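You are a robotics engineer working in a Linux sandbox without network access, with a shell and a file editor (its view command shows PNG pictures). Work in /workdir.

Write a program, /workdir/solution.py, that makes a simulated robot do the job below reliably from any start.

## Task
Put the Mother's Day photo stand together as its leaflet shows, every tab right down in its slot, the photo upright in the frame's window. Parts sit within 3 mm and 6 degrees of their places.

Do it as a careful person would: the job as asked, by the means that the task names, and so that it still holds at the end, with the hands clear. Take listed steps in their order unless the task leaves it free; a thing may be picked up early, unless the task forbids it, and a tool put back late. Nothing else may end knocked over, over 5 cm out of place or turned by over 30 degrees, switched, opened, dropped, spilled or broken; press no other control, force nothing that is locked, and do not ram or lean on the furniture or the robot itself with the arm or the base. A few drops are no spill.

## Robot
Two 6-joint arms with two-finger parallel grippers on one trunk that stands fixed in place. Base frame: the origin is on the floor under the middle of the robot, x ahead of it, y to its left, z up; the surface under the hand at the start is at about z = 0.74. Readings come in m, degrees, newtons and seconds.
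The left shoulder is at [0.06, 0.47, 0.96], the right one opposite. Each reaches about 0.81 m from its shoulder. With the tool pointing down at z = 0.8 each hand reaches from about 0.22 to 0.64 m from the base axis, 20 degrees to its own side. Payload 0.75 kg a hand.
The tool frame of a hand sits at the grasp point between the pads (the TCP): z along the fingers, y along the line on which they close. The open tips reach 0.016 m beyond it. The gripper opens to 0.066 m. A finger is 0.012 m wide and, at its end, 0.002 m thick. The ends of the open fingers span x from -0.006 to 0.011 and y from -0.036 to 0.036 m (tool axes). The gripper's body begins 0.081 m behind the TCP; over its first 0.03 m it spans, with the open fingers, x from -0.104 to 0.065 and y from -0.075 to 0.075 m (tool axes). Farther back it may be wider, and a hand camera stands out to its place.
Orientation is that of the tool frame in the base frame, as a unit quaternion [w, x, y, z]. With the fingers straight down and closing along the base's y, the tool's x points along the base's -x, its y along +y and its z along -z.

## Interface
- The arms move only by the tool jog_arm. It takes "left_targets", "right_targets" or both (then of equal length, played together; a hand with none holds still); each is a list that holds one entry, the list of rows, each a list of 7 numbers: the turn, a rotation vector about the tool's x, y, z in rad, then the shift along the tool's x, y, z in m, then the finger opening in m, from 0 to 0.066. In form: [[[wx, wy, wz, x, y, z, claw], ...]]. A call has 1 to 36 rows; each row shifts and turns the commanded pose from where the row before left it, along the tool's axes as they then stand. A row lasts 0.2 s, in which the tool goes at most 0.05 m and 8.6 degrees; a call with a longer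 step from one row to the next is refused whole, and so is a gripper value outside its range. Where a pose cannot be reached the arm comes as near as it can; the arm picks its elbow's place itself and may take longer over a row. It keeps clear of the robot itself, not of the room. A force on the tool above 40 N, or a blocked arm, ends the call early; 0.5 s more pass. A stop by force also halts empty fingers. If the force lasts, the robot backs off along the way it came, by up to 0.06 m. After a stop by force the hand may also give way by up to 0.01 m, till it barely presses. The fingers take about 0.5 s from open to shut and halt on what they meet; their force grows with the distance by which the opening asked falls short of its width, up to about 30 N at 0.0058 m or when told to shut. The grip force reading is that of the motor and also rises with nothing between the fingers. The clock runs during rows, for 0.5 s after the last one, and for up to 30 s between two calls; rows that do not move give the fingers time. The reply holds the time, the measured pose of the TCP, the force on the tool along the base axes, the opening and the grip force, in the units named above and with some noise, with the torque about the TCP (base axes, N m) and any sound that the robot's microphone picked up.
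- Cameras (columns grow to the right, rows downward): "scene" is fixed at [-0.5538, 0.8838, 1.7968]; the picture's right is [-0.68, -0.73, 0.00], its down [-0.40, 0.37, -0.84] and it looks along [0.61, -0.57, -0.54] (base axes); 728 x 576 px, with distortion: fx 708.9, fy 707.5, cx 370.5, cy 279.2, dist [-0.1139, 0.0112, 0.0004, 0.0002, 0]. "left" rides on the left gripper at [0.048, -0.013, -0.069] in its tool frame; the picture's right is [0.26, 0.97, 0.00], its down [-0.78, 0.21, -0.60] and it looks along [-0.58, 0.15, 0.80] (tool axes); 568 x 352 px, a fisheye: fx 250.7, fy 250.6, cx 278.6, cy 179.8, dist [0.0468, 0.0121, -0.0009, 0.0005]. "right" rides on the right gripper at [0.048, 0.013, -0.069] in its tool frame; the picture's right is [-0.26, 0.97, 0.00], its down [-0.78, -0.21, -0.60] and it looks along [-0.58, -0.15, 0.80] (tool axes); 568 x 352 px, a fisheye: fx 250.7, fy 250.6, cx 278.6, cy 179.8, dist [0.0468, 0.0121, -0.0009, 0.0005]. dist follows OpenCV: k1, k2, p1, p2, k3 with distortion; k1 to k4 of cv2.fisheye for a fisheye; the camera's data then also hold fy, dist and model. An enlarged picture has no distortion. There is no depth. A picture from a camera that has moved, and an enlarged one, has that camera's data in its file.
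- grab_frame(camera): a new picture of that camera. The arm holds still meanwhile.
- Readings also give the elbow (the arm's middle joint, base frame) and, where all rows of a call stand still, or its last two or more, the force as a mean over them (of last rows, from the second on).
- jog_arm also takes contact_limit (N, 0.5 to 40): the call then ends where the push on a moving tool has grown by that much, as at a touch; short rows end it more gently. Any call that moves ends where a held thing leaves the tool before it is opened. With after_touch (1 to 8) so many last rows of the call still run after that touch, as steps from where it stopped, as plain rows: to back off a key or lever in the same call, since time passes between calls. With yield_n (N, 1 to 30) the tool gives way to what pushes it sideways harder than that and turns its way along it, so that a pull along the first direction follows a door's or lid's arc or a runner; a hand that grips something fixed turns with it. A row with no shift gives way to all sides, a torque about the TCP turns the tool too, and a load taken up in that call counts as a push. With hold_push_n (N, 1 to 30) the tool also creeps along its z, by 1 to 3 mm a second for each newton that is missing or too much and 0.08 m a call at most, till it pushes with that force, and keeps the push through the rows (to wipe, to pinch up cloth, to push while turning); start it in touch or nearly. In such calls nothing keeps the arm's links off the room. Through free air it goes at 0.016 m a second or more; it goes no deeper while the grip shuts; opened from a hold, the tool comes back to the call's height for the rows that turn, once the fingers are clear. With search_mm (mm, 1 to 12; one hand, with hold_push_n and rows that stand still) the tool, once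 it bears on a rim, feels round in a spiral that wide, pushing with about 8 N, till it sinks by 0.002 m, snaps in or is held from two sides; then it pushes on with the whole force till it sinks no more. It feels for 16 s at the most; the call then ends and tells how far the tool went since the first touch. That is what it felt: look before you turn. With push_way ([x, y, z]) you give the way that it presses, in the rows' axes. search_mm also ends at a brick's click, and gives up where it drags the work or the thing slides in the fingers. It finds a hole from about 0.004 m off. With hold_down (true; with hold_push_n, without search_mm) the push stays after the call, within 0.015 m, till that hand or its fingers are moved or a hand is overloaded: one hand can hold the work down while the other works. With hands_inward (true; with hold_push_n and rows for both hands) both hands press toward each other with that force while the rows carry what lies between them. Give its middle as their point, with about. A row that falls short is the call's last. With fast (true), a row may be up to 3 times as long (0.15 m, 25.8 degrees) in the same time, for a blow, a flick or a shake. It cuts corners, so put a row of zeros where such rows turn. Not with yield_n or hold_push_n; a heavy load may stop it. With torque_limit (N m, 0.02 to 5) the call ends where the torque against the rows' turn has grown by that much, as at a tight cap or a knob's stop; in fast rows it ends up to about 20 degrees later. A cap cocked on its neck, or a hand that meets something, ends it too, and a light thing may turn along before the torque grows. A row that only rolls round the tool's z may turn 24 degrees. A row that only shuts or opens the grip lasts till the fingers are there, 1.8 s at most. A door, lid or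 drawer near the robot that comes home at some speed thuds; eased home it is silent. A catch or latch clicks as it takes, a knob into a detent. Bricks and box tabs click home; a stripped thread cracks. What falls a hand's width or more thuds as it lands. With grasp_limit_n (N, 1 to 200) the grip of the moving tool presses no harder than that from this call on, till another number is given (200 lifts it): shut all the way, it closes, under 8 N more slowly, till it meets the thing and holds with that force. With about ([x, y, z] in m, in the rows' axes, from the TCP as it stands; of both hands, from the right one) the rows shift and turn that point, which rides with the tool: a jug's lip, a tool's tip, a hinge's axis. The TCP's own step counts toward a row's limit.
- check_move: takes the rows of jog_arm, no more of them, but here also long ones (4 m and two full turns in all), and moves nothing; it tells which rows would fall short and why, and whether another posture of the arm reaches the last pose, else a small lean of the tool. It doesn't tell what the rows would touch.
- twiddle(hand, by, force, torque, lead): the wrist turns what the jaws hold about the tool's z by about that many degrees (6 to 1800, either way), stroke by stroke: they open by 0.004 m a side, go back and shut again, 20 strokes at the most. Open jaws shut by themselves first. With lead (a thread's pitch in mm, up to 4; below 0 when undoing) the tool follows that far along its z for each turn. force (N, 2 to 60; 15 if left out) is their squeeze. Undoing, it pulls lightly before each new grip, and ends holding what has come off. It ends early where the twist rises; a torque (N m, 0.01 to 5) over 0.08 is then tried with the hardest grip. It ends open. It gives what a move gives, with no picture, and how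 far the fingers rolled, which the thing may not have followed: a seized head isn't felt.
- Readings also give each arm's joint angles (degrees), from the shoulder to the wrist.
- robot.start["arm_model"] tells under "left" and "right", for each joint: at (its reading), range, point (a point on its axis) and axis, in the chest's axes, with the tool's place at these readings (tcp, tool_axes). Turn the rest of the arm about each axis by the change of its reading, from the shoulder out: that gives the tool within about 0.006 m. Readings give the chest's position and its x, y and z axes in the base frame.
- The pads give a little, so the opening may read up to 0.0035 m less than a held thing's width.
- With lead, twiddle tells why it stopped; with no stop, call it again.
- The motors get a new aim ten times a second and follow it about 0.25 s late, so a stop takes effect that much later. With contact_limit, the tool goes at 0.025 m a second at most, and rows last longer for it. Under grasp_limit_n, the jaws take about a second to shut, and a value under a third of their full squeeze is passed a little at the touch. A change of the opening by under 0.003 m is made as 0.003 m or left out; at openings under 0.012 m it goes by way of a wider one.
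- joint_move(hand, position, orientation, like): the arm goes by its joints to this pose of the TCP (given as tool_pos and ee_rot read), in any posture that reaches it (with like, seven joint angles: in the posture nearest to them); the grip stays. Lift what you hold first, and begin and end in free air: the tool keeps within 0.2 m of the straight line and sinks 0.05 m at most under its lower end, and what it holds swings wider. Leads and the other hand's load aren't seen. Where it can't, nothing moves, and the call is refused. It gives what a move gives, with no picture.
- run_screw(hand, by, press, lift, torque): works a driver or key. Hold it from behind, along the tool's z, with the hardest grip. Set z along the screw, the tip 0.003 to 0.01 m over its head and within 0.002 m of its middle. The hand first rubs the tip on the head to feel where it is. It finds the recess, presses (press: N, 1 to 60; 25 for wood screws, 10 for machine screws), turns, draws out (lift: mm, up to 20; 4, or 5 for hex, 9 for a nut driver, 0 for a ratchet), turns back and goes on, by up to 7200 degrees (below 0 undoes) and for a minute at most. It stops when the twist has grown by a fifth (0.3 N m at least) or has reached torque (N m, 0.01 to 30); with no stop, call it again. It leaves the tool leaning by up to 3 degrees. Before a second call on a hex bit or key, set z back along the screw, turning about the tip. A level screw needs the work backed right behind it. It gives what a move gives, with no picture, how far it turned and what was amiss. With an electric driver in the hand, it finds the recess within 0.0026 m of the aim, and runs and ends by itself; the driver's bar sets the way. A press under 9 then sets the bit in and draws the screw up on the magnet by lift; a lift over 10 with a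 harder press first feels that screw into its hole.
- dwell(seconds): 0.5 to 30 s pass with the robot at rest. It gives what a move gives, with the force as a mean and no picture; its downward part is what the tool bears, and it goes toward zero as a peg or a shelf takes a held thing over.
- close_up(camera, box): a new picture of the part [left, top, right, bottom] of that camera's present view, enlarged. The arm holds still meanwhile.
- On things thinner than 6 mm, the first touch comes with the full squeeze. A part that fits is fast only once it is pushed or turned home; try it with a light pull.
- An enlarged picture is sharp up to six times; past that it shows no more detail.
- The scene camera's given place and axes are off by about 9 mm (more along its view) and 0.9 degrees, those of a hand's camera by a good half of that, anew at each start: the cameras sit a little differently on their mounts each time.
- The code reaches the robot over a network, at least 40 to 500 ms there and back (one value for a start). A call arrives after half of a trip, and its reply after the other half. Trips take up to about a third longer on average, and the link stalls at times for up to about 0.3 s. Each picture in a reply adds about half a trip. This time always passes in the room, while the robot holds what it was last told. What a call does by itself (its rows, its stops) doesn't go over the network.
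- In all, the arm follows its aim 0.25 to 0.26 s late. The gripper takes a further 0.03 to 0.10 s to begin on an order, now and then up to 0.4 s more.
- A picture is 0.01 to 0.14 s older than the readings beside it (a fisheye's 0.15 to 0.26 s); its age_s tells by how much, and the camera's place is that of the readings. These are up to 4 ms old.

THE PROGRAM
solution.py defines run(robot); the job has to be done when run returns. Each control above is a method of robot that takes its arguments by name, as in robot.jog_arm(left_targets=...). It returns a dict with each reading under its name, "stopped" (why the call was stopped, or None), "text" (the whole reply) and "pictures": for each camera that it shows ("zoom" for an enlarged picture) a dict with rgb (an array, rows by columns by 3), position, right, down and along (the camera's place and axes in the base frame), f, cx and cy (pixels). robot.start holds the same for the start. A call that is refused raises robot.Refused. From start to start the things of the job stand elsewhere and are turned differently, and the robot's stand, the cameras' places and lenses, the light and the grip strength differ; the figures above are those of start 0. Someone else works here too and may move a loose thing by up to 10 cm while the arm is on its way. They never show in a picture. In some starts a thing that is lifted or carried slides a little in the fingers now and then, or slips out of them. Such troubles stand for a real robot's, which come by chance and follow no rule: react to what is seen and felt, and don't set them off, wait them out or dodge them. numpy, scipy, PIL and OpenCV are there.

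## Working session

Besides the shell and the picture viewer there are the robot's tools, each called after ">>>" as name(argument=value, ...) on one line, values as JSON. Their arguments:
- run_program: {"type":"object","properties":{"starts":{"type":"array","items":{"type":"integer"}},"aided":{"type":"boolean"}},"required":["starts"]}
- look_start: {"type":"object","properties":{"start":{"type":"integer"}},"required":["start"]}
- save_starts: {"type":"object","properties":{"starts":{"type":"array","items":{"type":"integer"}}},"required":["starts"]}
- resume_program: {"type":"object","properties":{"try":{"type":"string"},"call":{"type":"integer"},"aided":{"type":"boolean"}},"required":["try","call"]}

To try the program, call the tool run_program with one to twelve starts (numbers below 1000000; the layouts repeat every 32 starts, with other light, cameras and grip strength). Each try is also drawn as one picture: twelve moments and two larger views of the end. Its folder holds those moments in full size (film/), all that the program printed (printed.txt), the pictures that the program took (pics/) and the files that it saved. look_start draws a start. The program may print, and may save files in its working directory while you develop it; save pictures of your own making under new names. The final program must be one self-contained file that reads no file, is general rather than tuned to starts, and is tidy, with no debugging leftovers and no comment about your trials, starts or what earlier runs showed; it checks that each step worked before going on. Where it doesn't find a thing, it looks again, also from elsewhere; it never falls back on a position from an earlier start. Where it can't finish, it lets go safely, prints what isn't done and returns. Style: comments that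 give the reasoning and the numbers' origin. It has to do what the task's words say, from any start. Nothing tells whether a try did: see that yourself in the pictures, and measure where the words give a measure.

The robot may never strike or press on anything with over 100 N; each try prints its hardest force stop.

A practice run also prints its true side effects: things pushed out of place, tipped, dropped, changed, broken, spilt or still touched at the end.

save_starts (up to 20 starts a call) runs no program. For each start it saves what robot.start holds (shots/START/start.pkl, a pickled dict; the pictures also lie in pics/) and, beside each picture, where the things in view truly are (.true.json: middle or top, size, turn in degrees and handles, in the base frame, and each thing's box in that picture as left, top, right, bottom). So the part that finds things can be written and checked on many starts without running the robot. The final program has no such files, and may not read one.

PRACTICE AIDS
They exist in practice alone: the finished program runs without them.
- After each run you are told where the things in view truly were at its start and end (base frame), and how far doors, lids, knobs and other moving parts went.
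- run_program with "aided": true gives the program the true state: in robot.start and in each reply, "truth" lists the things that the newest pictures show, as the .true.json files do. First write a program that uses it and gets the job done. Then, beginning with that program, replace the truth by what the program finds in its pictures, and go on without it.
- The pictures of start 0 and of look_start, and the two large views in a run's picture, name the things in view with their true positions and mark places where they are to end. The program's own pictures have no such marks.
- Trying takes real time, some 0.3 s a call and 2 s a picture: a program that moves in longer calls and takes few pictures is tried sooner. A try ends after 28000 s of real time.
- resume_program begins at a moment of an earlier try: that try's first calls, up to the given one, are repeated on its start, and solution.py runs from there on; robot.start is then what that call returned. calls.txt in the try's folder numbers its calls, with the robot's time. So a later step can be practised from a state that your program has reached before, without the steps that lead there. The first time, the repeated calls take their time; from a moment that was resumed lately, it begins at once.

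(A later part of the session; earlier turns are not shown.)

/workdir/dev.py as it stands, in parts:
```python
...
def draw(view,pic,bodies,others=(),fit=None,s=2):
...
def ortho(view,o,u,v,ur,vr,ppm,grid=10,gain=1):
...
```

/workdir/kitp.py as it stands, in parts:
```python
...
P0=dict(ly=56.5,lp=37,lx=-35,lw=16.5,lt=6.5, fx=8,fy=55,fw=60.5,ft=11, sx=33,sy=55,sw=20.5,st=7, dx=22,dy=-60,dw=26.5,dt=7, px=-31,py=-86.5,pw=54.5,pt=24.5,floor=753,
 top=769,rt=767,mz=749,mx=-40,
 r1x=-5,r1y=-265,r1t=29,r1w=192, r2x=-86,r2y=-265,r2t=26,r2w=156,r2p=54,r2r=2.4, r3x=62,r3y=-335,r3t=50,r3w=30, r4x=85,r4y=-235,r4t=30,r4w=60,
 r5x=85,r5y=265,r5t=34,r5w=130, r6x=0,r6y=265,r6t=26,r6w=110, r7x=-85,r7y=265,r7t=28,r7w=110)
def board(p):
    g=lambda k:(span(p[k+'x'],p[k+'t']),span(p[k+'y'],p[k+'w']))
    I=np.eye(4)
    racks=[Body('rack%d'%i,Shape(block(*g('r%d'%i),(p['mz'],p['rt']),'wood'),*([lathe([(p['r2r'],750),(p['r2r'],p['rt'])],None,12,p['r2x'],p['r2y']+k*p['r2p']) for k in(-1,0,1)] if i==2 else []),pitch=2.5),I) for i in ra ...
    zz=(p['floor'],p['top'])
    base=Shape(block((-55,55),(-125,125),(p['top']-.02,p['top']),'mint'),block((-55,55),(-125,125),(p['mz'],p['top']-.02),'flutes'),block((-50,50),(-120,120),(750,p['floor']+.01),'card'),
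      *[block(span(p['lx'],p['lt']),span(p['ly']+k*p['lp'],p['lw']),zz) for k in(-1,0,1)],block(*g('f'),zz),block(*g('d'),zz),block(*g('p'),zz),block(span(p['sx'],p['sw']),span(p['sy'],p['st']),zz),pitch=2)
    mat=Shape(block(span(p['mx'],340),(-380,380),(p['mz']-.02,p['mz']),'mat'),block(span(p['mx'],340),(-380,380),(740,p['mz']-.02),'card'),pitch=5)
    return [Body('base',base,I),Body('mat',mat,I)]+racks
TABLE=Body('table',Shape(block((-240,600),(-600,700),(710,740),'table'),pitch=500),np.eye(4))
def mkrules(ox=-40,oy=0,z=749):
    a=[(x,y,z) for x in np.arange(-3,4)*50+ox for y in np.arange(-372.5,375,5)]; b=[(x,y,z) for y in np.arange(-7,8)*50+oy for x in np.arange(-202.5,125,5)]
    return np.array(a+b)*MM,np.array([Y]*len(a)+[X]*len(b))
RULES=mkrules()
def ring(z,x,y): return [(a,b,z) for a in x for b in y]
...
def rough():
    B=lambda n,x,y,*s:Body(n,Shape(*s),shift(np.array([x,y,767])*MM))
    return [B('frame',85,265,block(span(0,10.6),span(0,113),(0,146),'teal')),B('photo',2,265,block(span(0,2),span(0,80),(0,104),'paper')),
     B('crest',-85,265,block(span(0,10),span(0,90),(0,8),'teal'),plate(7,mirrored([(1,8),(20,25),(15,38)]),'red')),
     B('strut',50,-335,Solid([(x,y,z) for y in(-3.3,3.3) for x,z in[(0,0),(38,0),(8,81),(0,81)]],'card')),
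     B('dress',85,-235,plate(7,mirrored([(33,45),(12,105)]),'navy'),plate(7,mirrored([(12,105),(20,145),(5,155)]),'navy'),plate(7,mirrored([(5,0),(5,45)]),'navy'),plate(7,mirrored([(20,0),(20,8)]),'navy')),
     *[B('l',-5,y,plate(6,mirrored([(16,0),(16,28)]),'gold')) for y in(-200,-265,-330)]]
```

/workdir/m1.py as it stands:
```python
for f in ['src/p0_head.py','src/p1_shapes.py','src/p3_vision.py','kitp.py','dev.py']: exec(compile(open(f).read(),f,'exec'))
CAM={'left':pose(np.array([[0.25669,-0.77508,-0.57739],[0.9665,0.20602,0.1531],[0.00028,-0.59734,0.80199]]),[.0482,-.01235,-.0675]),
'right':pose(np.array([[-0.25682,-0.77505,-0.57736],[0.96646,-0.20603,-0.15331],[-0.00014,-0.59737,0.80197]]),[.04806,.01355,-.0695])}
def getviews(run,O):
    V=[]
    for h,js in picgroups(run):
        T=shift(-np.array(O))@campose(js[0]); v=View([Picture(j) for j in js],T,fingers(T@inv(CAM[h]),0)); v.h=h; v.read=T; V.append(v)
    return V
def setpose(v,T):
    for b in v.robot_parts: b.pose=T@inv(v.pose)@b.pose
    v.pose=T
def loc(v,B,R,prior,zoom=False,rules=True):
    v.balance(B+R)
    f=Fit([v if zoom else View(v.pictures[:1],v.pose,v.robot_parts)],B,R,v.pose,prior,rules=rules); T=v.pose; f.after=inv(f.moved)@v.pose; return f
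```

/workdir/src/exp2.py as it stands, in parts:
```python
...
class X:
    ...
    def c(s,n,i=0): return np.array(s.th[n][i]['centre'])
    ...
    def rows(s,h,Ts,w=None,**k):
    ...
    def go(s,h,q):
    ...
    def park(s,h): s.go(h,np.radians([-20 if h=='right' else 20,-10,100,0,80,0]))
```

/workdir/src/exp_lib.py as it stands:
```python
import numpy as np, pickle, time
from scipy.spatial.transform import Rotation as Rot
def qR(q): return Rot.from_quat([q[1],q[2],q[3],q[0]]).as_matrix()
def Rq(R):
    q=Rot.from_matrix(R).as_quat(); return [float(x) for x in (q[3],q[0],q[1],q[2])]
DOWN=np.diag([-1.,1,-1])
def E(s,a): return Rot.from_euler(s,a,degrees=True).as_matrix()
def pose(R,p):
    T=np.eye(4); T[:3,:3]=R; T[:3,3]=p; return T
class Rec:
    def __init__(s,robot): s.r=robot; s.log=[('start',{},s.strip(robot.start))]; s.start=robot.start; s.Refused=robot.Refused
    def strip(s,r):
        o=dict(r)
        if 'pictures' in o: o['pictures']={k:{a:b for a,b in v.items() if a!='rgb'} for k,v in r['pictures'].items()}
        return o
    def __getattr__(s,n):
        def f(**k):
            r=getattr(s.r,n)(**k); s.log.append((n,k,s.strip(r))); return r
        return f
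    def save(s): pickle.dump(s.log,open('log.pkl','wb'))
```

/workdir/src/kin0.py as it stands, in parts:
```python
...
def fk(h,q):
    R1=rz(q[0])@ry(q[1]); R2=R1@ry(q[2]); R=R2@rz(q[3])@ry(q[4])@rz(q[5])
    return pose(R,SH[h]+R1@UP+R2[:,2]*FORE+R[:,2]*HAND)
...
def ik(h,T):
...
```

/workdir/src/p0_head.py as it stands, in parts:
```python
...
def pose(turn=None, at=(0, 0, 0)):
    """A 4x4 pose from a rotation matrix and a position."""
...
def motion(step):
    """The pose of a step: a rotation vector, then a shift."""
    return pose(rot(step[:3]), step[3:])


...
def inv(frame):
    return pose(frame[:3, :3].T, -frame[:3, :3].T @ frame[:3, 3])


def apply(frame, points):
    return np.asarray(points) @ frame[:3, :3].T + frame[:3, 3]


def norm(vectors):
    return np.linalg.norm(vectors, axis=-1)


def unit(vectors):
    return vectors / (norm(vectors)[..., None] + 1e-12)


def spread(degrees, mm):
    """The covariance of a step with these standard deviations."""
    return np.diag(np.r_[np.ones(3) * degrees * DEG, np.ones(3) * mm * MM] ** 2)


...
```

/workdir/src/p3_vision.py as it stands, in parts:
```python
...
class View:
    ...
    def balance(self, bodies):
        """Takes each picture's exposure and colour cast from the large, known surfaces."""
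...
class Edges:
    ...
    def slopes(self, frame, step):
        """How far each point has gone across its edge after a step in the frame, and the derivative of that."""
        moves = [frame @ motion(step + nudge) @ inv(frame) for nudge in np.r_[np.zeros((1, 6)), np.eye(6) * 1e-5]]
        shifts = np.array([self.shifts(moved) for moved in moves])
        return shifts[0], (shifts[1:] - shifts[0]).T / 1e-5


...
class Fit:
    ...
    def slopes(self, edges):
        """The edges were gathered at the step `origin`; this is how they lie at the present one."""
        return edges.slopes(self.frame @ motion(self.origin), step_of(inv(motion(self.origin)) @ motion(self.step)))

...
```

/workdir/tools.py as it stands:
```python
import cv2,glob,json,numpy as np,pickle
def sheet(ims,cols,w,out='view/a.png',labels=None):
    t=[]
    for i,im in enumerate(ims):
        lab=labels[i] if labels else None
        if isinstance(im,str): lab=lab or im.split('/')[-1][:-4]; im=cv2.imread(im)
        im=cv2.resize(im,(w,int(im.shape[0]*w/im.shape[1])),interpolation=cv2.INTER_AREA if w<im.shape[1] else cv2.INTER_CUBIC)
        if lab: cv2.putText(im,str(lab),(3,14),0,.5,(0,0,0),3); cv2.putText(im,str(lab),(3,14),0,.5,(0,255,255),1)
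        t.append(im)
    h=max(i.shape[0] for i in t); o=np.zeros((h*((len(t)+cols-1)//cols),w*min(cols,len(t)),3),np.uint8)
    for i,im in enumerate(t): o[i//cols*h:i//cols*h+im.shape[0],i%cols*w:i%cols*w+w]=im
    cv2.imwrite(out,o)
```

View /workdir/view/a.png

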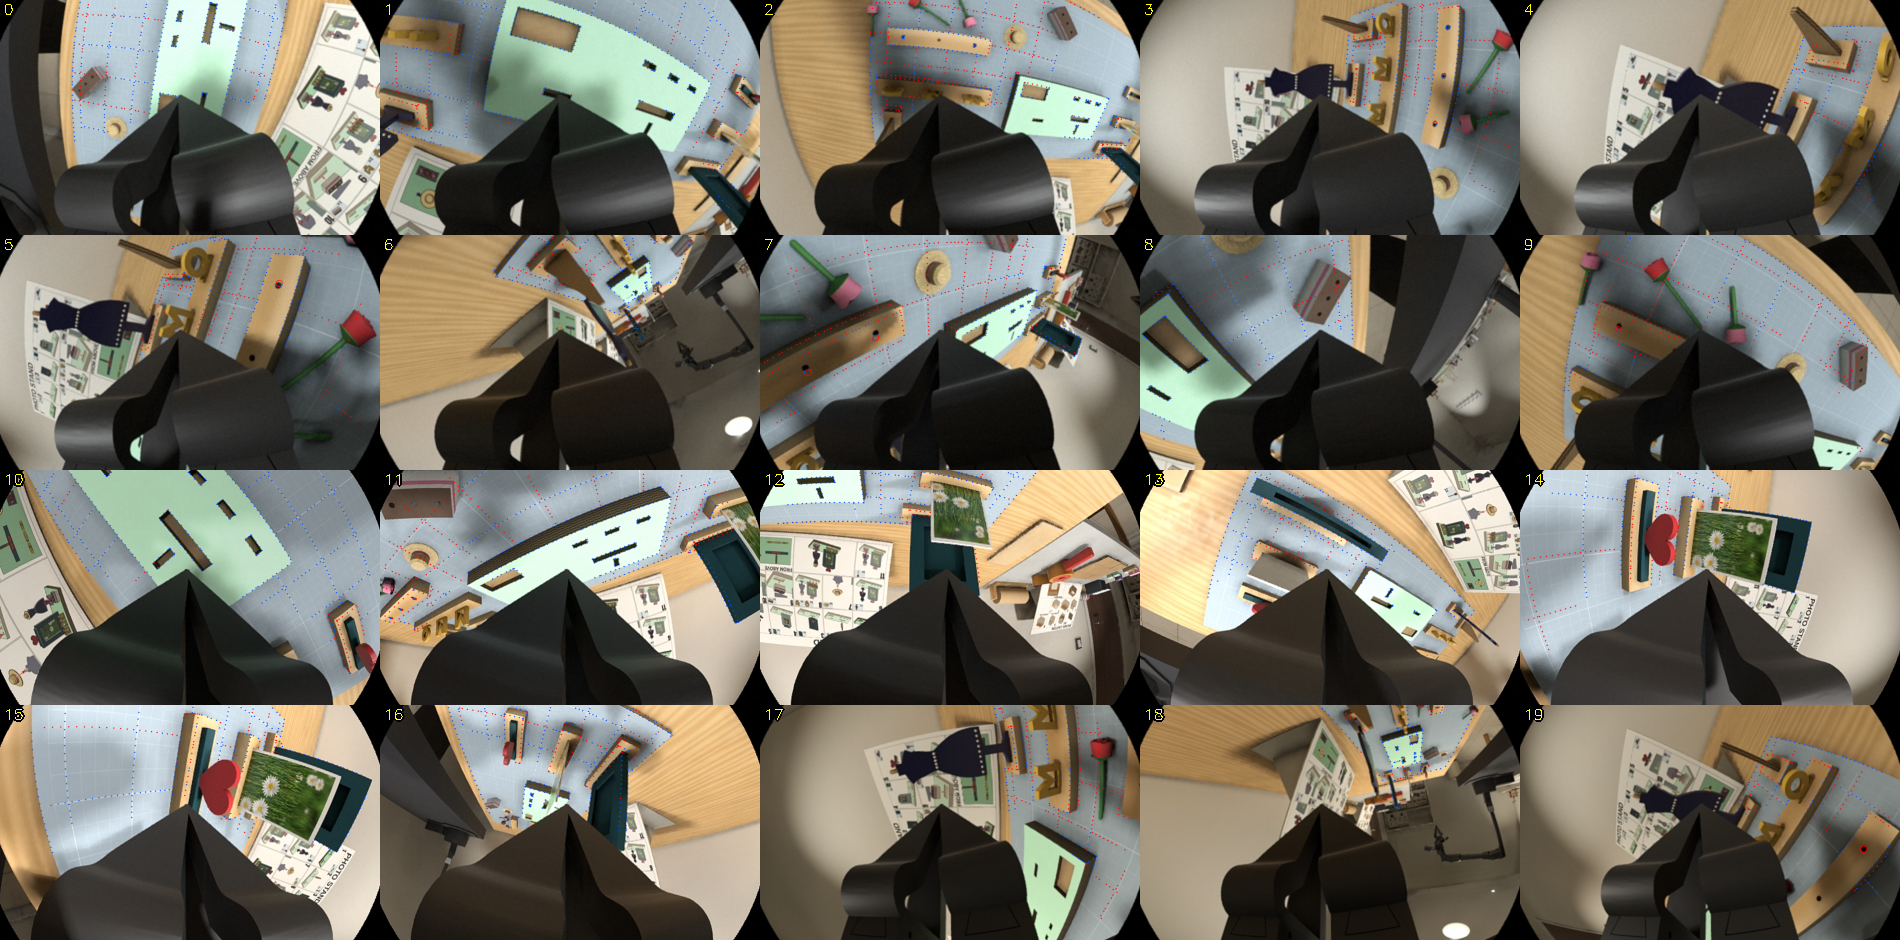

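```bash
cd /workdir; cat >> m1.py <<'EOF'
from scipy.spatial import cKDTree
def bundle(V,build,p,free,widths,sig=3.,rules=True,others=lambda v:[TABLE],campri=spread(1,5),verbose=True):
    """build(p, i) -> bodies for view i (cached by caller)"""
    p=dict(p)
    for width in widths:
        Bs=build(p); pert=[build({**p,k:p[k]+.01}) for k in free]
        H=np.eye(len(free))/sig**2; g=np.zeros(len(free)); st=[]; res=[]; trees={}
        for vi,v in enumerate(V):
            sel=(lambda b:b[vi]) if isinstance(Bs[0],list) else (lambda b:b)
            B=sel(Bs); Jc=[];Jp=[];r=[];w=[]
            for pic in v.pictures:
                sc=max(pic.focal[0]/400,1)
                for kind in [Edges]+[Rules]*rules:
                    e=kind(v,pic,B,others(v),int(3+2.5*width*sc),5)
                    if not len(e.points): continue
                    _,J=e.slopes(v.pose,np.zeros(6)); Jw=J[:,3:]@v.pose[:3,:3].T
                    W=e.score/(1+(e.offset/(width*sc))**2)**2; k=np.arange(len(J)),W.argmax(1)
                    jp=np.zeros((len(J),len(free)))
                    for bi,b in enumerate(B):
                        m=e.owner==bi
                        if not m.any(): continue
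                        for ki,Bp in enumerate(pert):
                            b2=sel(Bp)[bi]
                            if id(b2) not in trees:
                                same=b2.shape.planes.shape==b.shape.planes.shape and np.array_equal(b2.shape.planes,b.shape.planes) and np.array_equal(b2.pose,b.pose)
                                if same: trees[id(b2)]=None
                                else:
                                    a=b2.shape.marks[:,1]@b2.pose[:3,:3].T; trees[id(b2)]=cKDTree(np.c_[apply(b2.pose,b2.shape.marks[:,0]),abs(a)*.02])
                            t=trees[id(b2)]
                            if t is None: continue
                            d=t.data[t.query(np.c_[e.points[m],abs(e.along[m])*.02],k=4)[1]][...,:3]-e.points[m][:,None]; a=e.along[m][:,None]; d-=(d*a).sum(-1,keepdims=True)*a
                            d=d[np.arange(len(d)),norm(d).argmin(1)]; d[norm(d)>5e-5]=0
                            jp[m,ki]=(Jw[m]*d).sum(1)/.01
                    Jc.append(J);Jp.append(jp);r.append(e.offset[k]);w.append(W[k])
            if not Jc: st.append(None); continue
            Jc,Jp,r,w=np.vstack(Jc),np.vstack(Jp),np.hstack(r),np.hstack(w)
            A=np.linalg.inv(Jc.T*w@Jc+np.linalg.inv(campri)); C=Jc.T*w@Jp; gc=Jc.T@(w*r)
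            H+=Jp.T*w@Jp-C.T@A@C; g+=Jp.T@(w*r)-C.T@A@gc; st.append((A,C,gc)); res.append((np.sqrt((w*r*r).sum()/w.sum()),w.mean()))
        d=np.linalg.solve(H,g)
        for k,x in zip(free,d): p[k]=float(p[k]+x)
        for v,s in zip(V,st):
            if s: setpose(v,v.pose@inv(motion(s[0]@(s[2]-s[1]@d))))
    if verbose:
        print(np.array(res).T); sd=np.sqrt(np.diag(np.linalg.inv(H)))
        print(' '.join(f'{k}={p[k]:.2f}'+(f'({s:.1f})' if s>.15 else '') for k,s in zip(free,sd)))
    return p
EOF
cat > m3.py <<'EOF'
exec(open('m1.py').read())
V=getviews('runs/007_start7',[.452,-.056,0])+getviews('runs/008_start25',[.502,-.006,0])[6:]
R=rough()+[TABLE]
for v,T in zip(V,pickle.load(open('poses.pkl','rb'))): setpose(v,T); v.balance(board(P0)+R)
free=[k for k in P0 if k not in('top',)]
p=bundle(V,board,P0,free,[4,3,3,2,2,1.5,1.5,1,1,.7],others=lambda v:R)
pickle.dump([v.pose for v in V],open('poses2.pkl','wb')); pickle.dump(p,open('p.pkl','wb'))
B=board(p)
sheet([draw(V[i],V[i].pictures[0],B,R) for i in (2,16,4,13)],2,900)
EOF
time python3 m3.py
```

```text
[[0.3  0.24 0.44 0.27 0.14 0.44 0.27 0.39 0.21 0.37 0.26 0.37 0.38 0.26 0.26 0.26 0.25 0.22 0.26 0.24]
 [0.52 0.59 0.38 0.52 0.57 0.42 0.44 0.37 0.48 0.35 0.66 0.46 0.44 0.42 0.44 0.46 0.49 0.52 0.33 0.45]]
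ly=56.18 lp=36.96 lx=-34.97 lw=16.40 lt=6.43 fx=8.02 fy=55.18 fw=60.42 ft=10.95 sx=34.05 sy=55.17 sw=22.43 st=7.24 dx=22.11 dy=-59.80 dw=26.42 dt=7.10 px=-30.90 py=-86.86 pw=54.47 pt=24.46 floor=753.00(3.0) rt=763.00 mz=749.00 mx=-39.85 r1x=-4.87 r1y=-264.92 r1t=30.10 r1w=200.29 r2x=-88.77 r2y=-265.08 r2t=27.52 r2w=164.23 r2p=56.01 r2r=2.53 r3x=70.12 r3y=-334.75 r3t=60.00 r3w=34.26 r4x=85.11 r4y=-229.05(0.2) r4t=33.89 r4w=68.56(0.3) r5x=85.11 r5y=259.40 r5t=34.02 r5w=138.87(0.3) r6x=1.58 r6y=265.48 r6t=28.01 r6w=110.90 r7x=-84.80 r7y=264.85 r7t=30.04 r7w=110.61(0.3)
real	0m44.896s
user	0m55.305s
sys	0m0.280s
```

View /workdir/view/a.png

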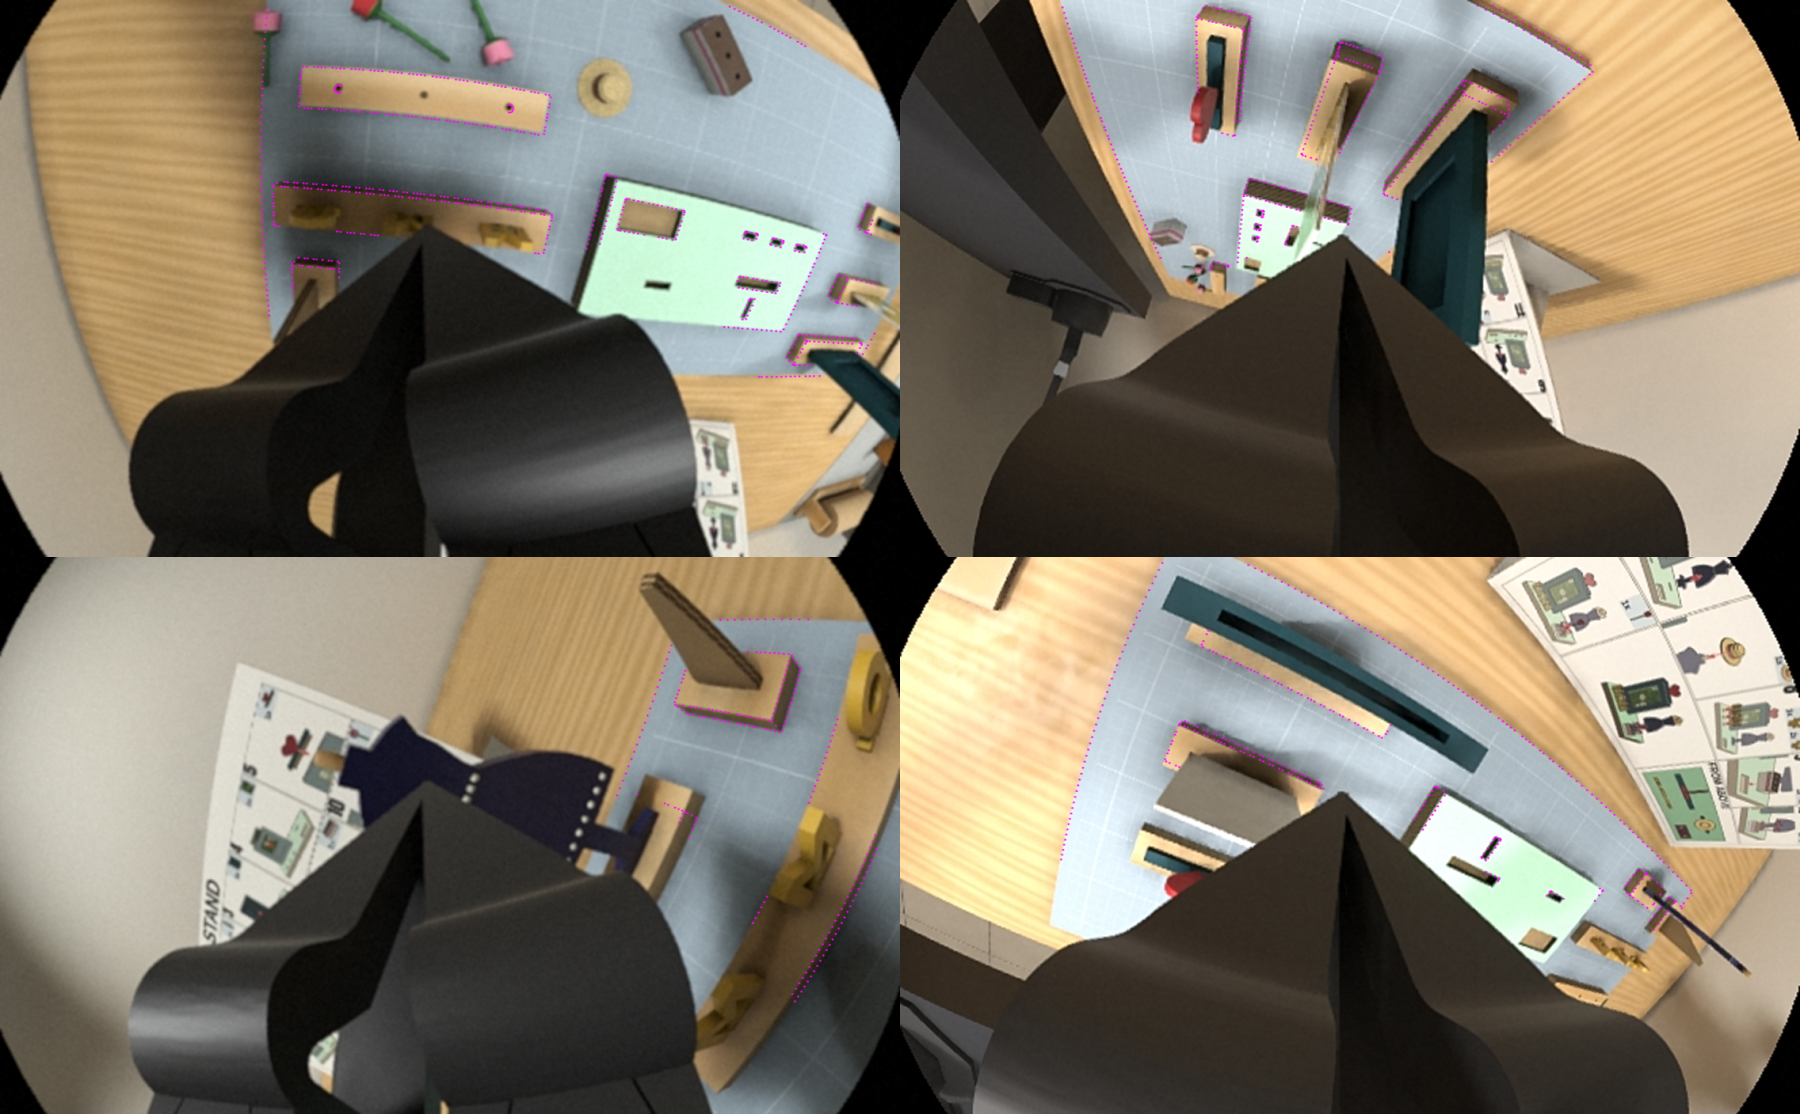

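```bash
cd /workdir; python3 - <<'EOF'
s=open('kitp.py').read()
a=s.index('P0=dict'); b=s.index('def board')
s=s[:a]+'''P0=dict(ly=56,lp=37,lx=-35,lw=16.5,lt=6.5, fx=8,fy=55,fw=60.5,ft=11, sx=34,sy=55,sw=22.5,st=7.2, dx=22,dy=-60,dw=26.5,dt=7.2, px=-31,py=-87,pw=54.5,pt=24.5,floor=756,
 top=769,rt=763,rt2=767,mz=749,mx=-40,
 r1x=-5,r1y=-265,r1t=30,r1w=200, r2x=-88,r2y=-265,r2t=26,r2w=160,r2p=55,r2r=2.5, r3x=70,r3y=-335,r3t=60,r3w=34, r4x=85,r4y=-235,r4t=34,r4w=80,
 r5x=85,r5y=265,r5t=34,r5w=150, r6x=0,r6y=265,r6t=30,r6w=110, r7x=-85,r7y=265,r7t=30,r7w=120)
'''+s[b:]
s=s.replace("(p['mz'],p['rt']),'wood')","(p['mz'],p['rt2' if i==2 else 'rt']),'wood')").replace("(p['r2r'],p['rt'])","(p['r2r'],p['rt2'])").replace("RULES=mkrules()","RULES=mkrules(-40.12,-.17)").replace("[x,y,767]","[x,y,763]").replace("(0,146)","(0,150)").replace("(0,104)","(0,108)")
open('kitp.py','w').write(s)
EOF
cat > m4.py <<'EOF'
exec(open('m1.py').read())
V=getviews('runs/007_start7',[.452,-.056,0])+getviews('runs/008_start25',[.502,-.006,0])[6:]
R=rough()+[TABLE]; B=board(P0)
for v,T in zip(V,pickle.load(open('poses2.pkl','rb'))): setpose(v,T); setpose(v,loc(v,B,R,spread(1,5)).after)
free=[k for k in P0 if k not in('top','floor')]
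p=bundle(V,board,P0,free,[3,2,1.5,1,.7],others=lambda v:R)
pickle.dump([v.pose for v in V],open('poses3.pkl','wb'))
ims=[ortho(V[3],[81.6,-235,763],[0,1,0],[0,0,1],(-45,45),(-5,175),5,gain=1.5),ortho(V[17],[81.6,-235,763],[0,1,0],[0,0,1],(-45,45),(-5,175),5,gain=1.5),
np.vstack([ortho(V[19],[-8,-330,763],[0,1,0],[0,0,1],(-25,25),(-5,40),10),ortho(V[3],[-8,-265,763],[0,1,0],[0,0,1],(-25,25),(-5,40),10)]),
ortho(V[18],[70,-338.3,763],[1,0,0],[0,0,1],(-30,30),(-8,92),9,gain=1.3)]
cv2.imwrite('view/a.png',np.hstack(ims))
EOF
time python3 m4.py
```

```text
[[0.29 0.22 0.22 0.22 0.13 0.23 0.25 0.34 0.2  0.26 0.25 0.37 0.27 0.24 0.22 0.24 0.25 0.2  0.24 0.2 ]
 [0.53 0.6  0.53 0.59 0.59 0.56 0.46 0.41 0.49 0.43 0.67 0.49 0.48 0.44 0.47 0.45 0.5  0.57 0.36 0.54]]
ly=56.05 lp=36.99 lx=-34.96 lw=16.42 lt=6.43 fx=8.04 fy=55.05 fw=60.44 ft=10.95 sx=34.05 sy=55.03 sw=22.42 st=7.24 dx=22.10 dy=-59.88 dw=26.34 dt=7.12 px=-30.90 py=-86.91 pw=54.45 pt=24.46 rt=762.90 rt2=766.81 mz=748.96 mx=-39.98 r1x=-4.90 r1y=-264.93 r1t=30.06 r1w=200.15 r2x=-89.90 r2y=-264.97 r2t=26.13 r2w=160.23 r2p=55.08 r2r=2.47 r3x=70.03 r3y=-334.94 r3t=59.96 r3w=34.03 r4x=85.00 r4y=-234.94 r4t=33.94 r4w=80.10 r5x=85.03 r5y=264.93 r5t=34.04 r5w=150.05 r6x=0.21 r6y=265.18 r6t=30.37 r6w=110.28 r7x=-84.91 r7y=267.43(0.2) r7t=30.07 r7w=115.76(0.3)
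real	0m21.756s
user	0m27.579s
sys	0m0.232s
```

View /workdir/view/a.png

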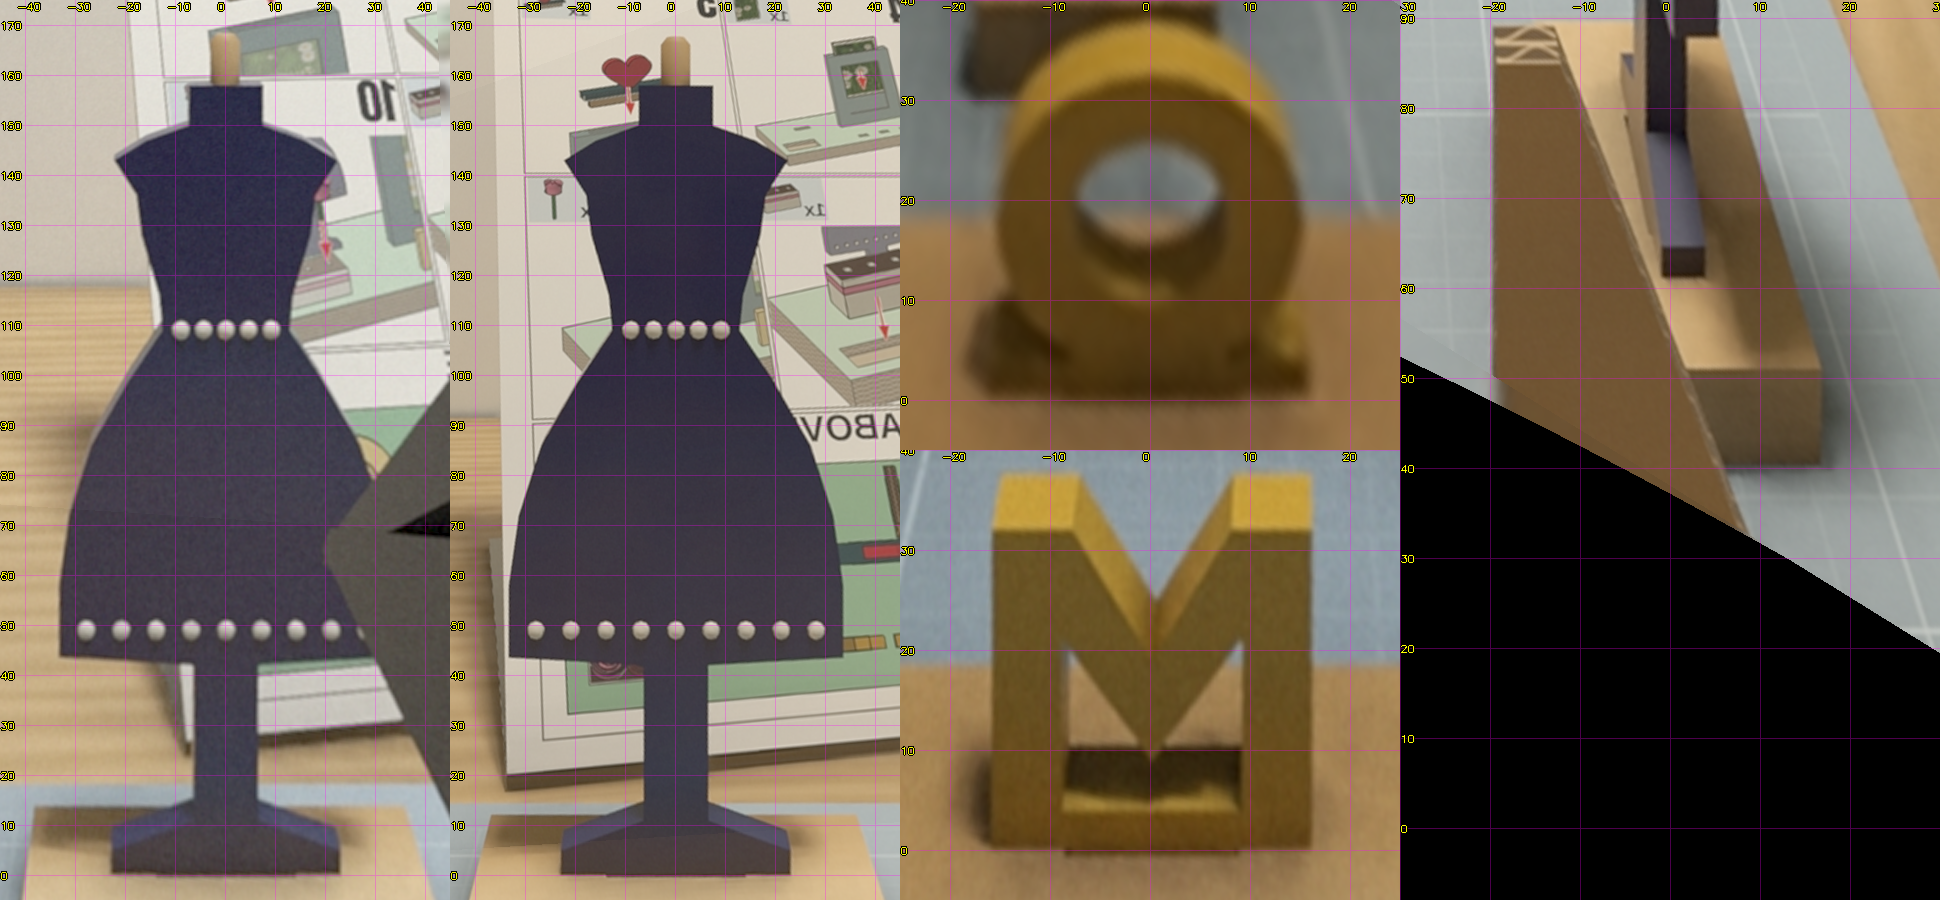

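```bash
cd /workdir; sed -i 's/r2x=-88,/r2x=-90,/' kitp.py; cat > m5.py <<'EOF'
exec(open('m1.py').read())
V=getviews('runs/007_start7',[.452,-.056,0])+getviews('runs/008_start25',[.502,-.006,0])[6:]
for v,T in zip(V,pickle.load(open('poses3.pkl','rb'))): setpose(v,T)
def pad(ims,ax):
    m=max(i.shape[1-ax] for i in ims); return np.concatenate([np.pad(i,[(0,(m-i.shape[0])*ax),(0,(m-i.shape[1])*(1-ax)),(0,0)]) for i in ims],ax)
if __name__=='__main__':
  ims=[ortho(V[11],[79.7,265,763],[0,1,0],[0,0,1],(-65,65),(-5,155),4,gain=2),
  pad([ortho(V[13],[85,265,913],[0,1,0],[1,0,0],(-62,62),(-10,10),6,gain=2.2),ortho(V[14],[-88,265,763],[0,1,0],[0,0,1],(-62,62),(-3,52),6,gain=1.5),ortho(V[14],[79.7,265,763],[0,1,0],[0,0,1],(-62,62),(115,155),6,gain=2)],0),
  pad([ortho(V[4],[70,-331.7,763],[1,0,0],[0,0,1],(-30,30),(-8,42),7,gain=1.3),ortho(V[16],[-85,265,805],[0,1,0],[1,0,0],(-30,30),(-12,12),7,gain=1.3),ortho(V[13],[0,265,871],[0,1,0],[1,0,0],(-10,50),(-5,10),7,gain=1.3)],0)]
  cv2.imwrite('view/a.png',pad(ims,1))
EOF
python3 m5.py
```

```text
(no output)
```

View /workdir/view/a.png

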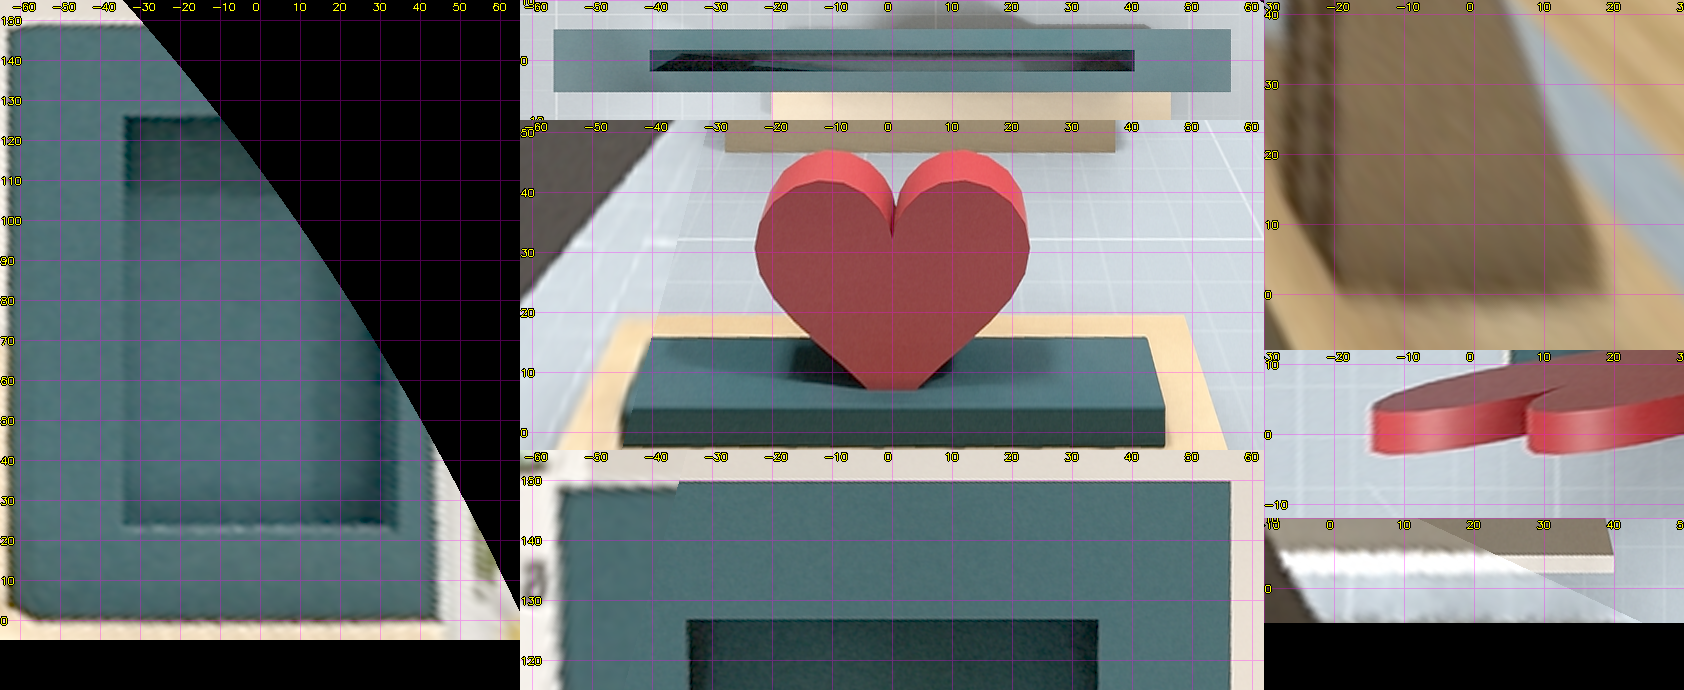

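```bash
cd /workdir; cat > m6.py <<'EOF'
__name__='x'
exec(open('m5.py').read())
def d(a): return np.array([np.cos(a*DEG),np.sin(a*DEG),0])
h=np.array([-117,-140,749.]); c=V[7].pose[:3,3]*1000-h; u=unit(np.cross(Z,c)); print(c)
pc=np.array([-163,-62,749.])
ims=[pad([ortho(V[8],pc+28*Z,d(47),d(137),(-33,33),(-16,16),9),ortho(V[8],pc-12*d(137),d(47),Z,(-33,33),(-4,32),9)],0),
pad([ortho(V[7],h,u,Z,(-28,28),(-5,30),10),ortho(V[2],h+1.5*Z,X,Y,(-28,28),(-24,24),7)],0),
pad([ortho(V[9],[-133,-284,755],d(149),d(239),(-42,42),(-16,16),9),ortho(V[9],[-140,-231,758],d(31),d(121),(-42,42),(-16,16),9)],0)]
cv2.imwrite('view/a.png',pad(ims,1))
EOF
python3 m6.py
```

```text
[ -39.26 -100.07  122.28]
```

View /workdir/view/a.png

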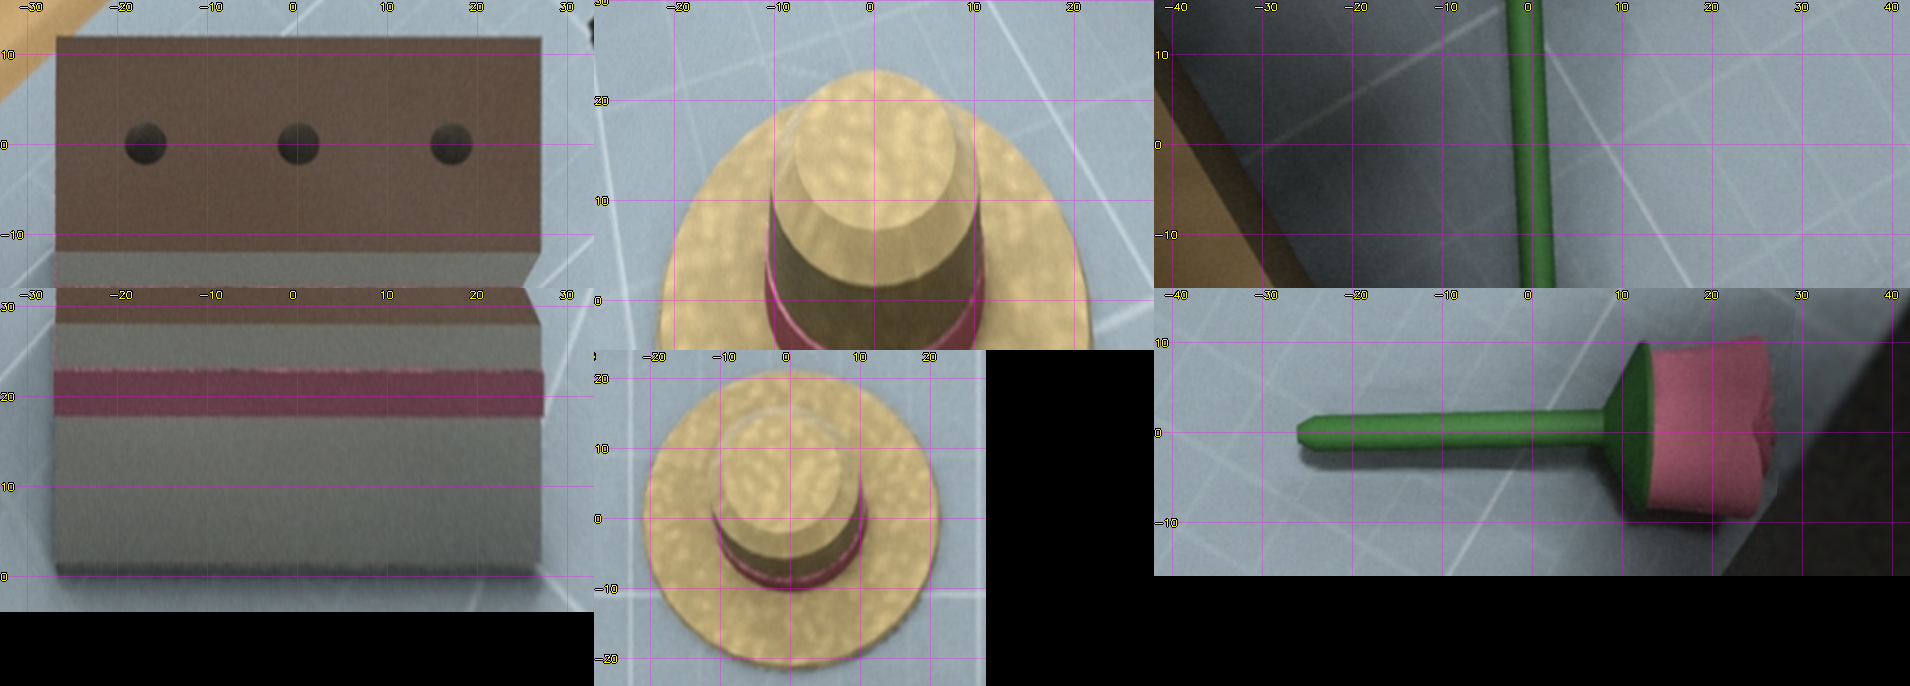

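```bash
cd /workdir
cat > src/e4.py <<'EOF'
def run(robot):
    x=X(robot); B=x.c('slotted base'); h='right'; rng=np.random.default_rng(1)
    x.park('left')
    def mark(n): x.r.log[-1][1]['name']=n
    def pic(n): x.r.grab_frame(camera=h); mark(n)
    def cmd(qs,n):
        x.rows(h,[fk(h,q) for q in qs]); mark(n); x.r.log[-1][1]['q']=qs[-1]
    q0=ik(h,pose(E('z',-90)@E('y',25)@DOWN,B+[0,-.03,.13])); q1=ik(h,pose(E('z',90)@E('y',-25)@DOWN,B+[0,-.03,.13]))
    q0=q1[0]; x.go(h,q0)
    for w in (.066,.04,.02,.01):
        x.rows(h,[x.T[h]]*3,w=w); pic('w'); x.r.close_up(camera=h,box=[130,60,430,260] if w>.03 else [200,90,360,250])
    for j in range(6):
        for sg in (1,-1):
            e=np.eye(6)[j]*np.radians(3)*sg
            cmd([q0+e*k for k in (.5,1,1,.8,.6,.4,.2,0,0,0)],f'j{j}{sg}'); pic('back')
    for amp,n in ((1.5,20),(1.0,20),(1.0,10)):
      for i in range(5):
        q=ik(h,pose(fk(h,q0)[:3,:3],fk(h,q0)[:3,3]+rng.uniform(-.002,.002,3)))[0]
        A=np.radians([.4,1,.6,.5,.6,.6])*amp
        cmd([q+A*(-1)**k*(1-k/n) for k in range(n+1)],f'd{amp}_{n}')
        if n==20 and amp==1: pic('dith')
    for j in range(6):
        q=x.q[h].copy()
        for k in range(10):
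            q=q.copy(); q[j]+=np.radians([.06,-.15,.1,.1,.1,.12][j]); cmd([q],f's{j}')
    k=0
    while k<28:
        T=pose(E('z',rng.uniform(-40,130))@E('y',-rng.uniform(0,60))@E('z',rng.uniform(-180,180))@DOWN,B+[rng.uniform(-.17,.05),rng.uniform(-.3,.05),rng.uniform(.08,.25)])
        s=[q for q in ik(h,T) if q[4]>.3 and q[0]>.1]
        if not s or not x.free(T,.03) or (T@CAM[h])[2,2]>-.75: continue
        if x.go(h,s[0]): cmd([s[0]],'r'); pic('rand'); k+=1
    x.r.save()
EOF
cat src/exp_lib.py src/kin0.py src/exp2.py src/e4.py > solution.py
```

```text
(no output)
```

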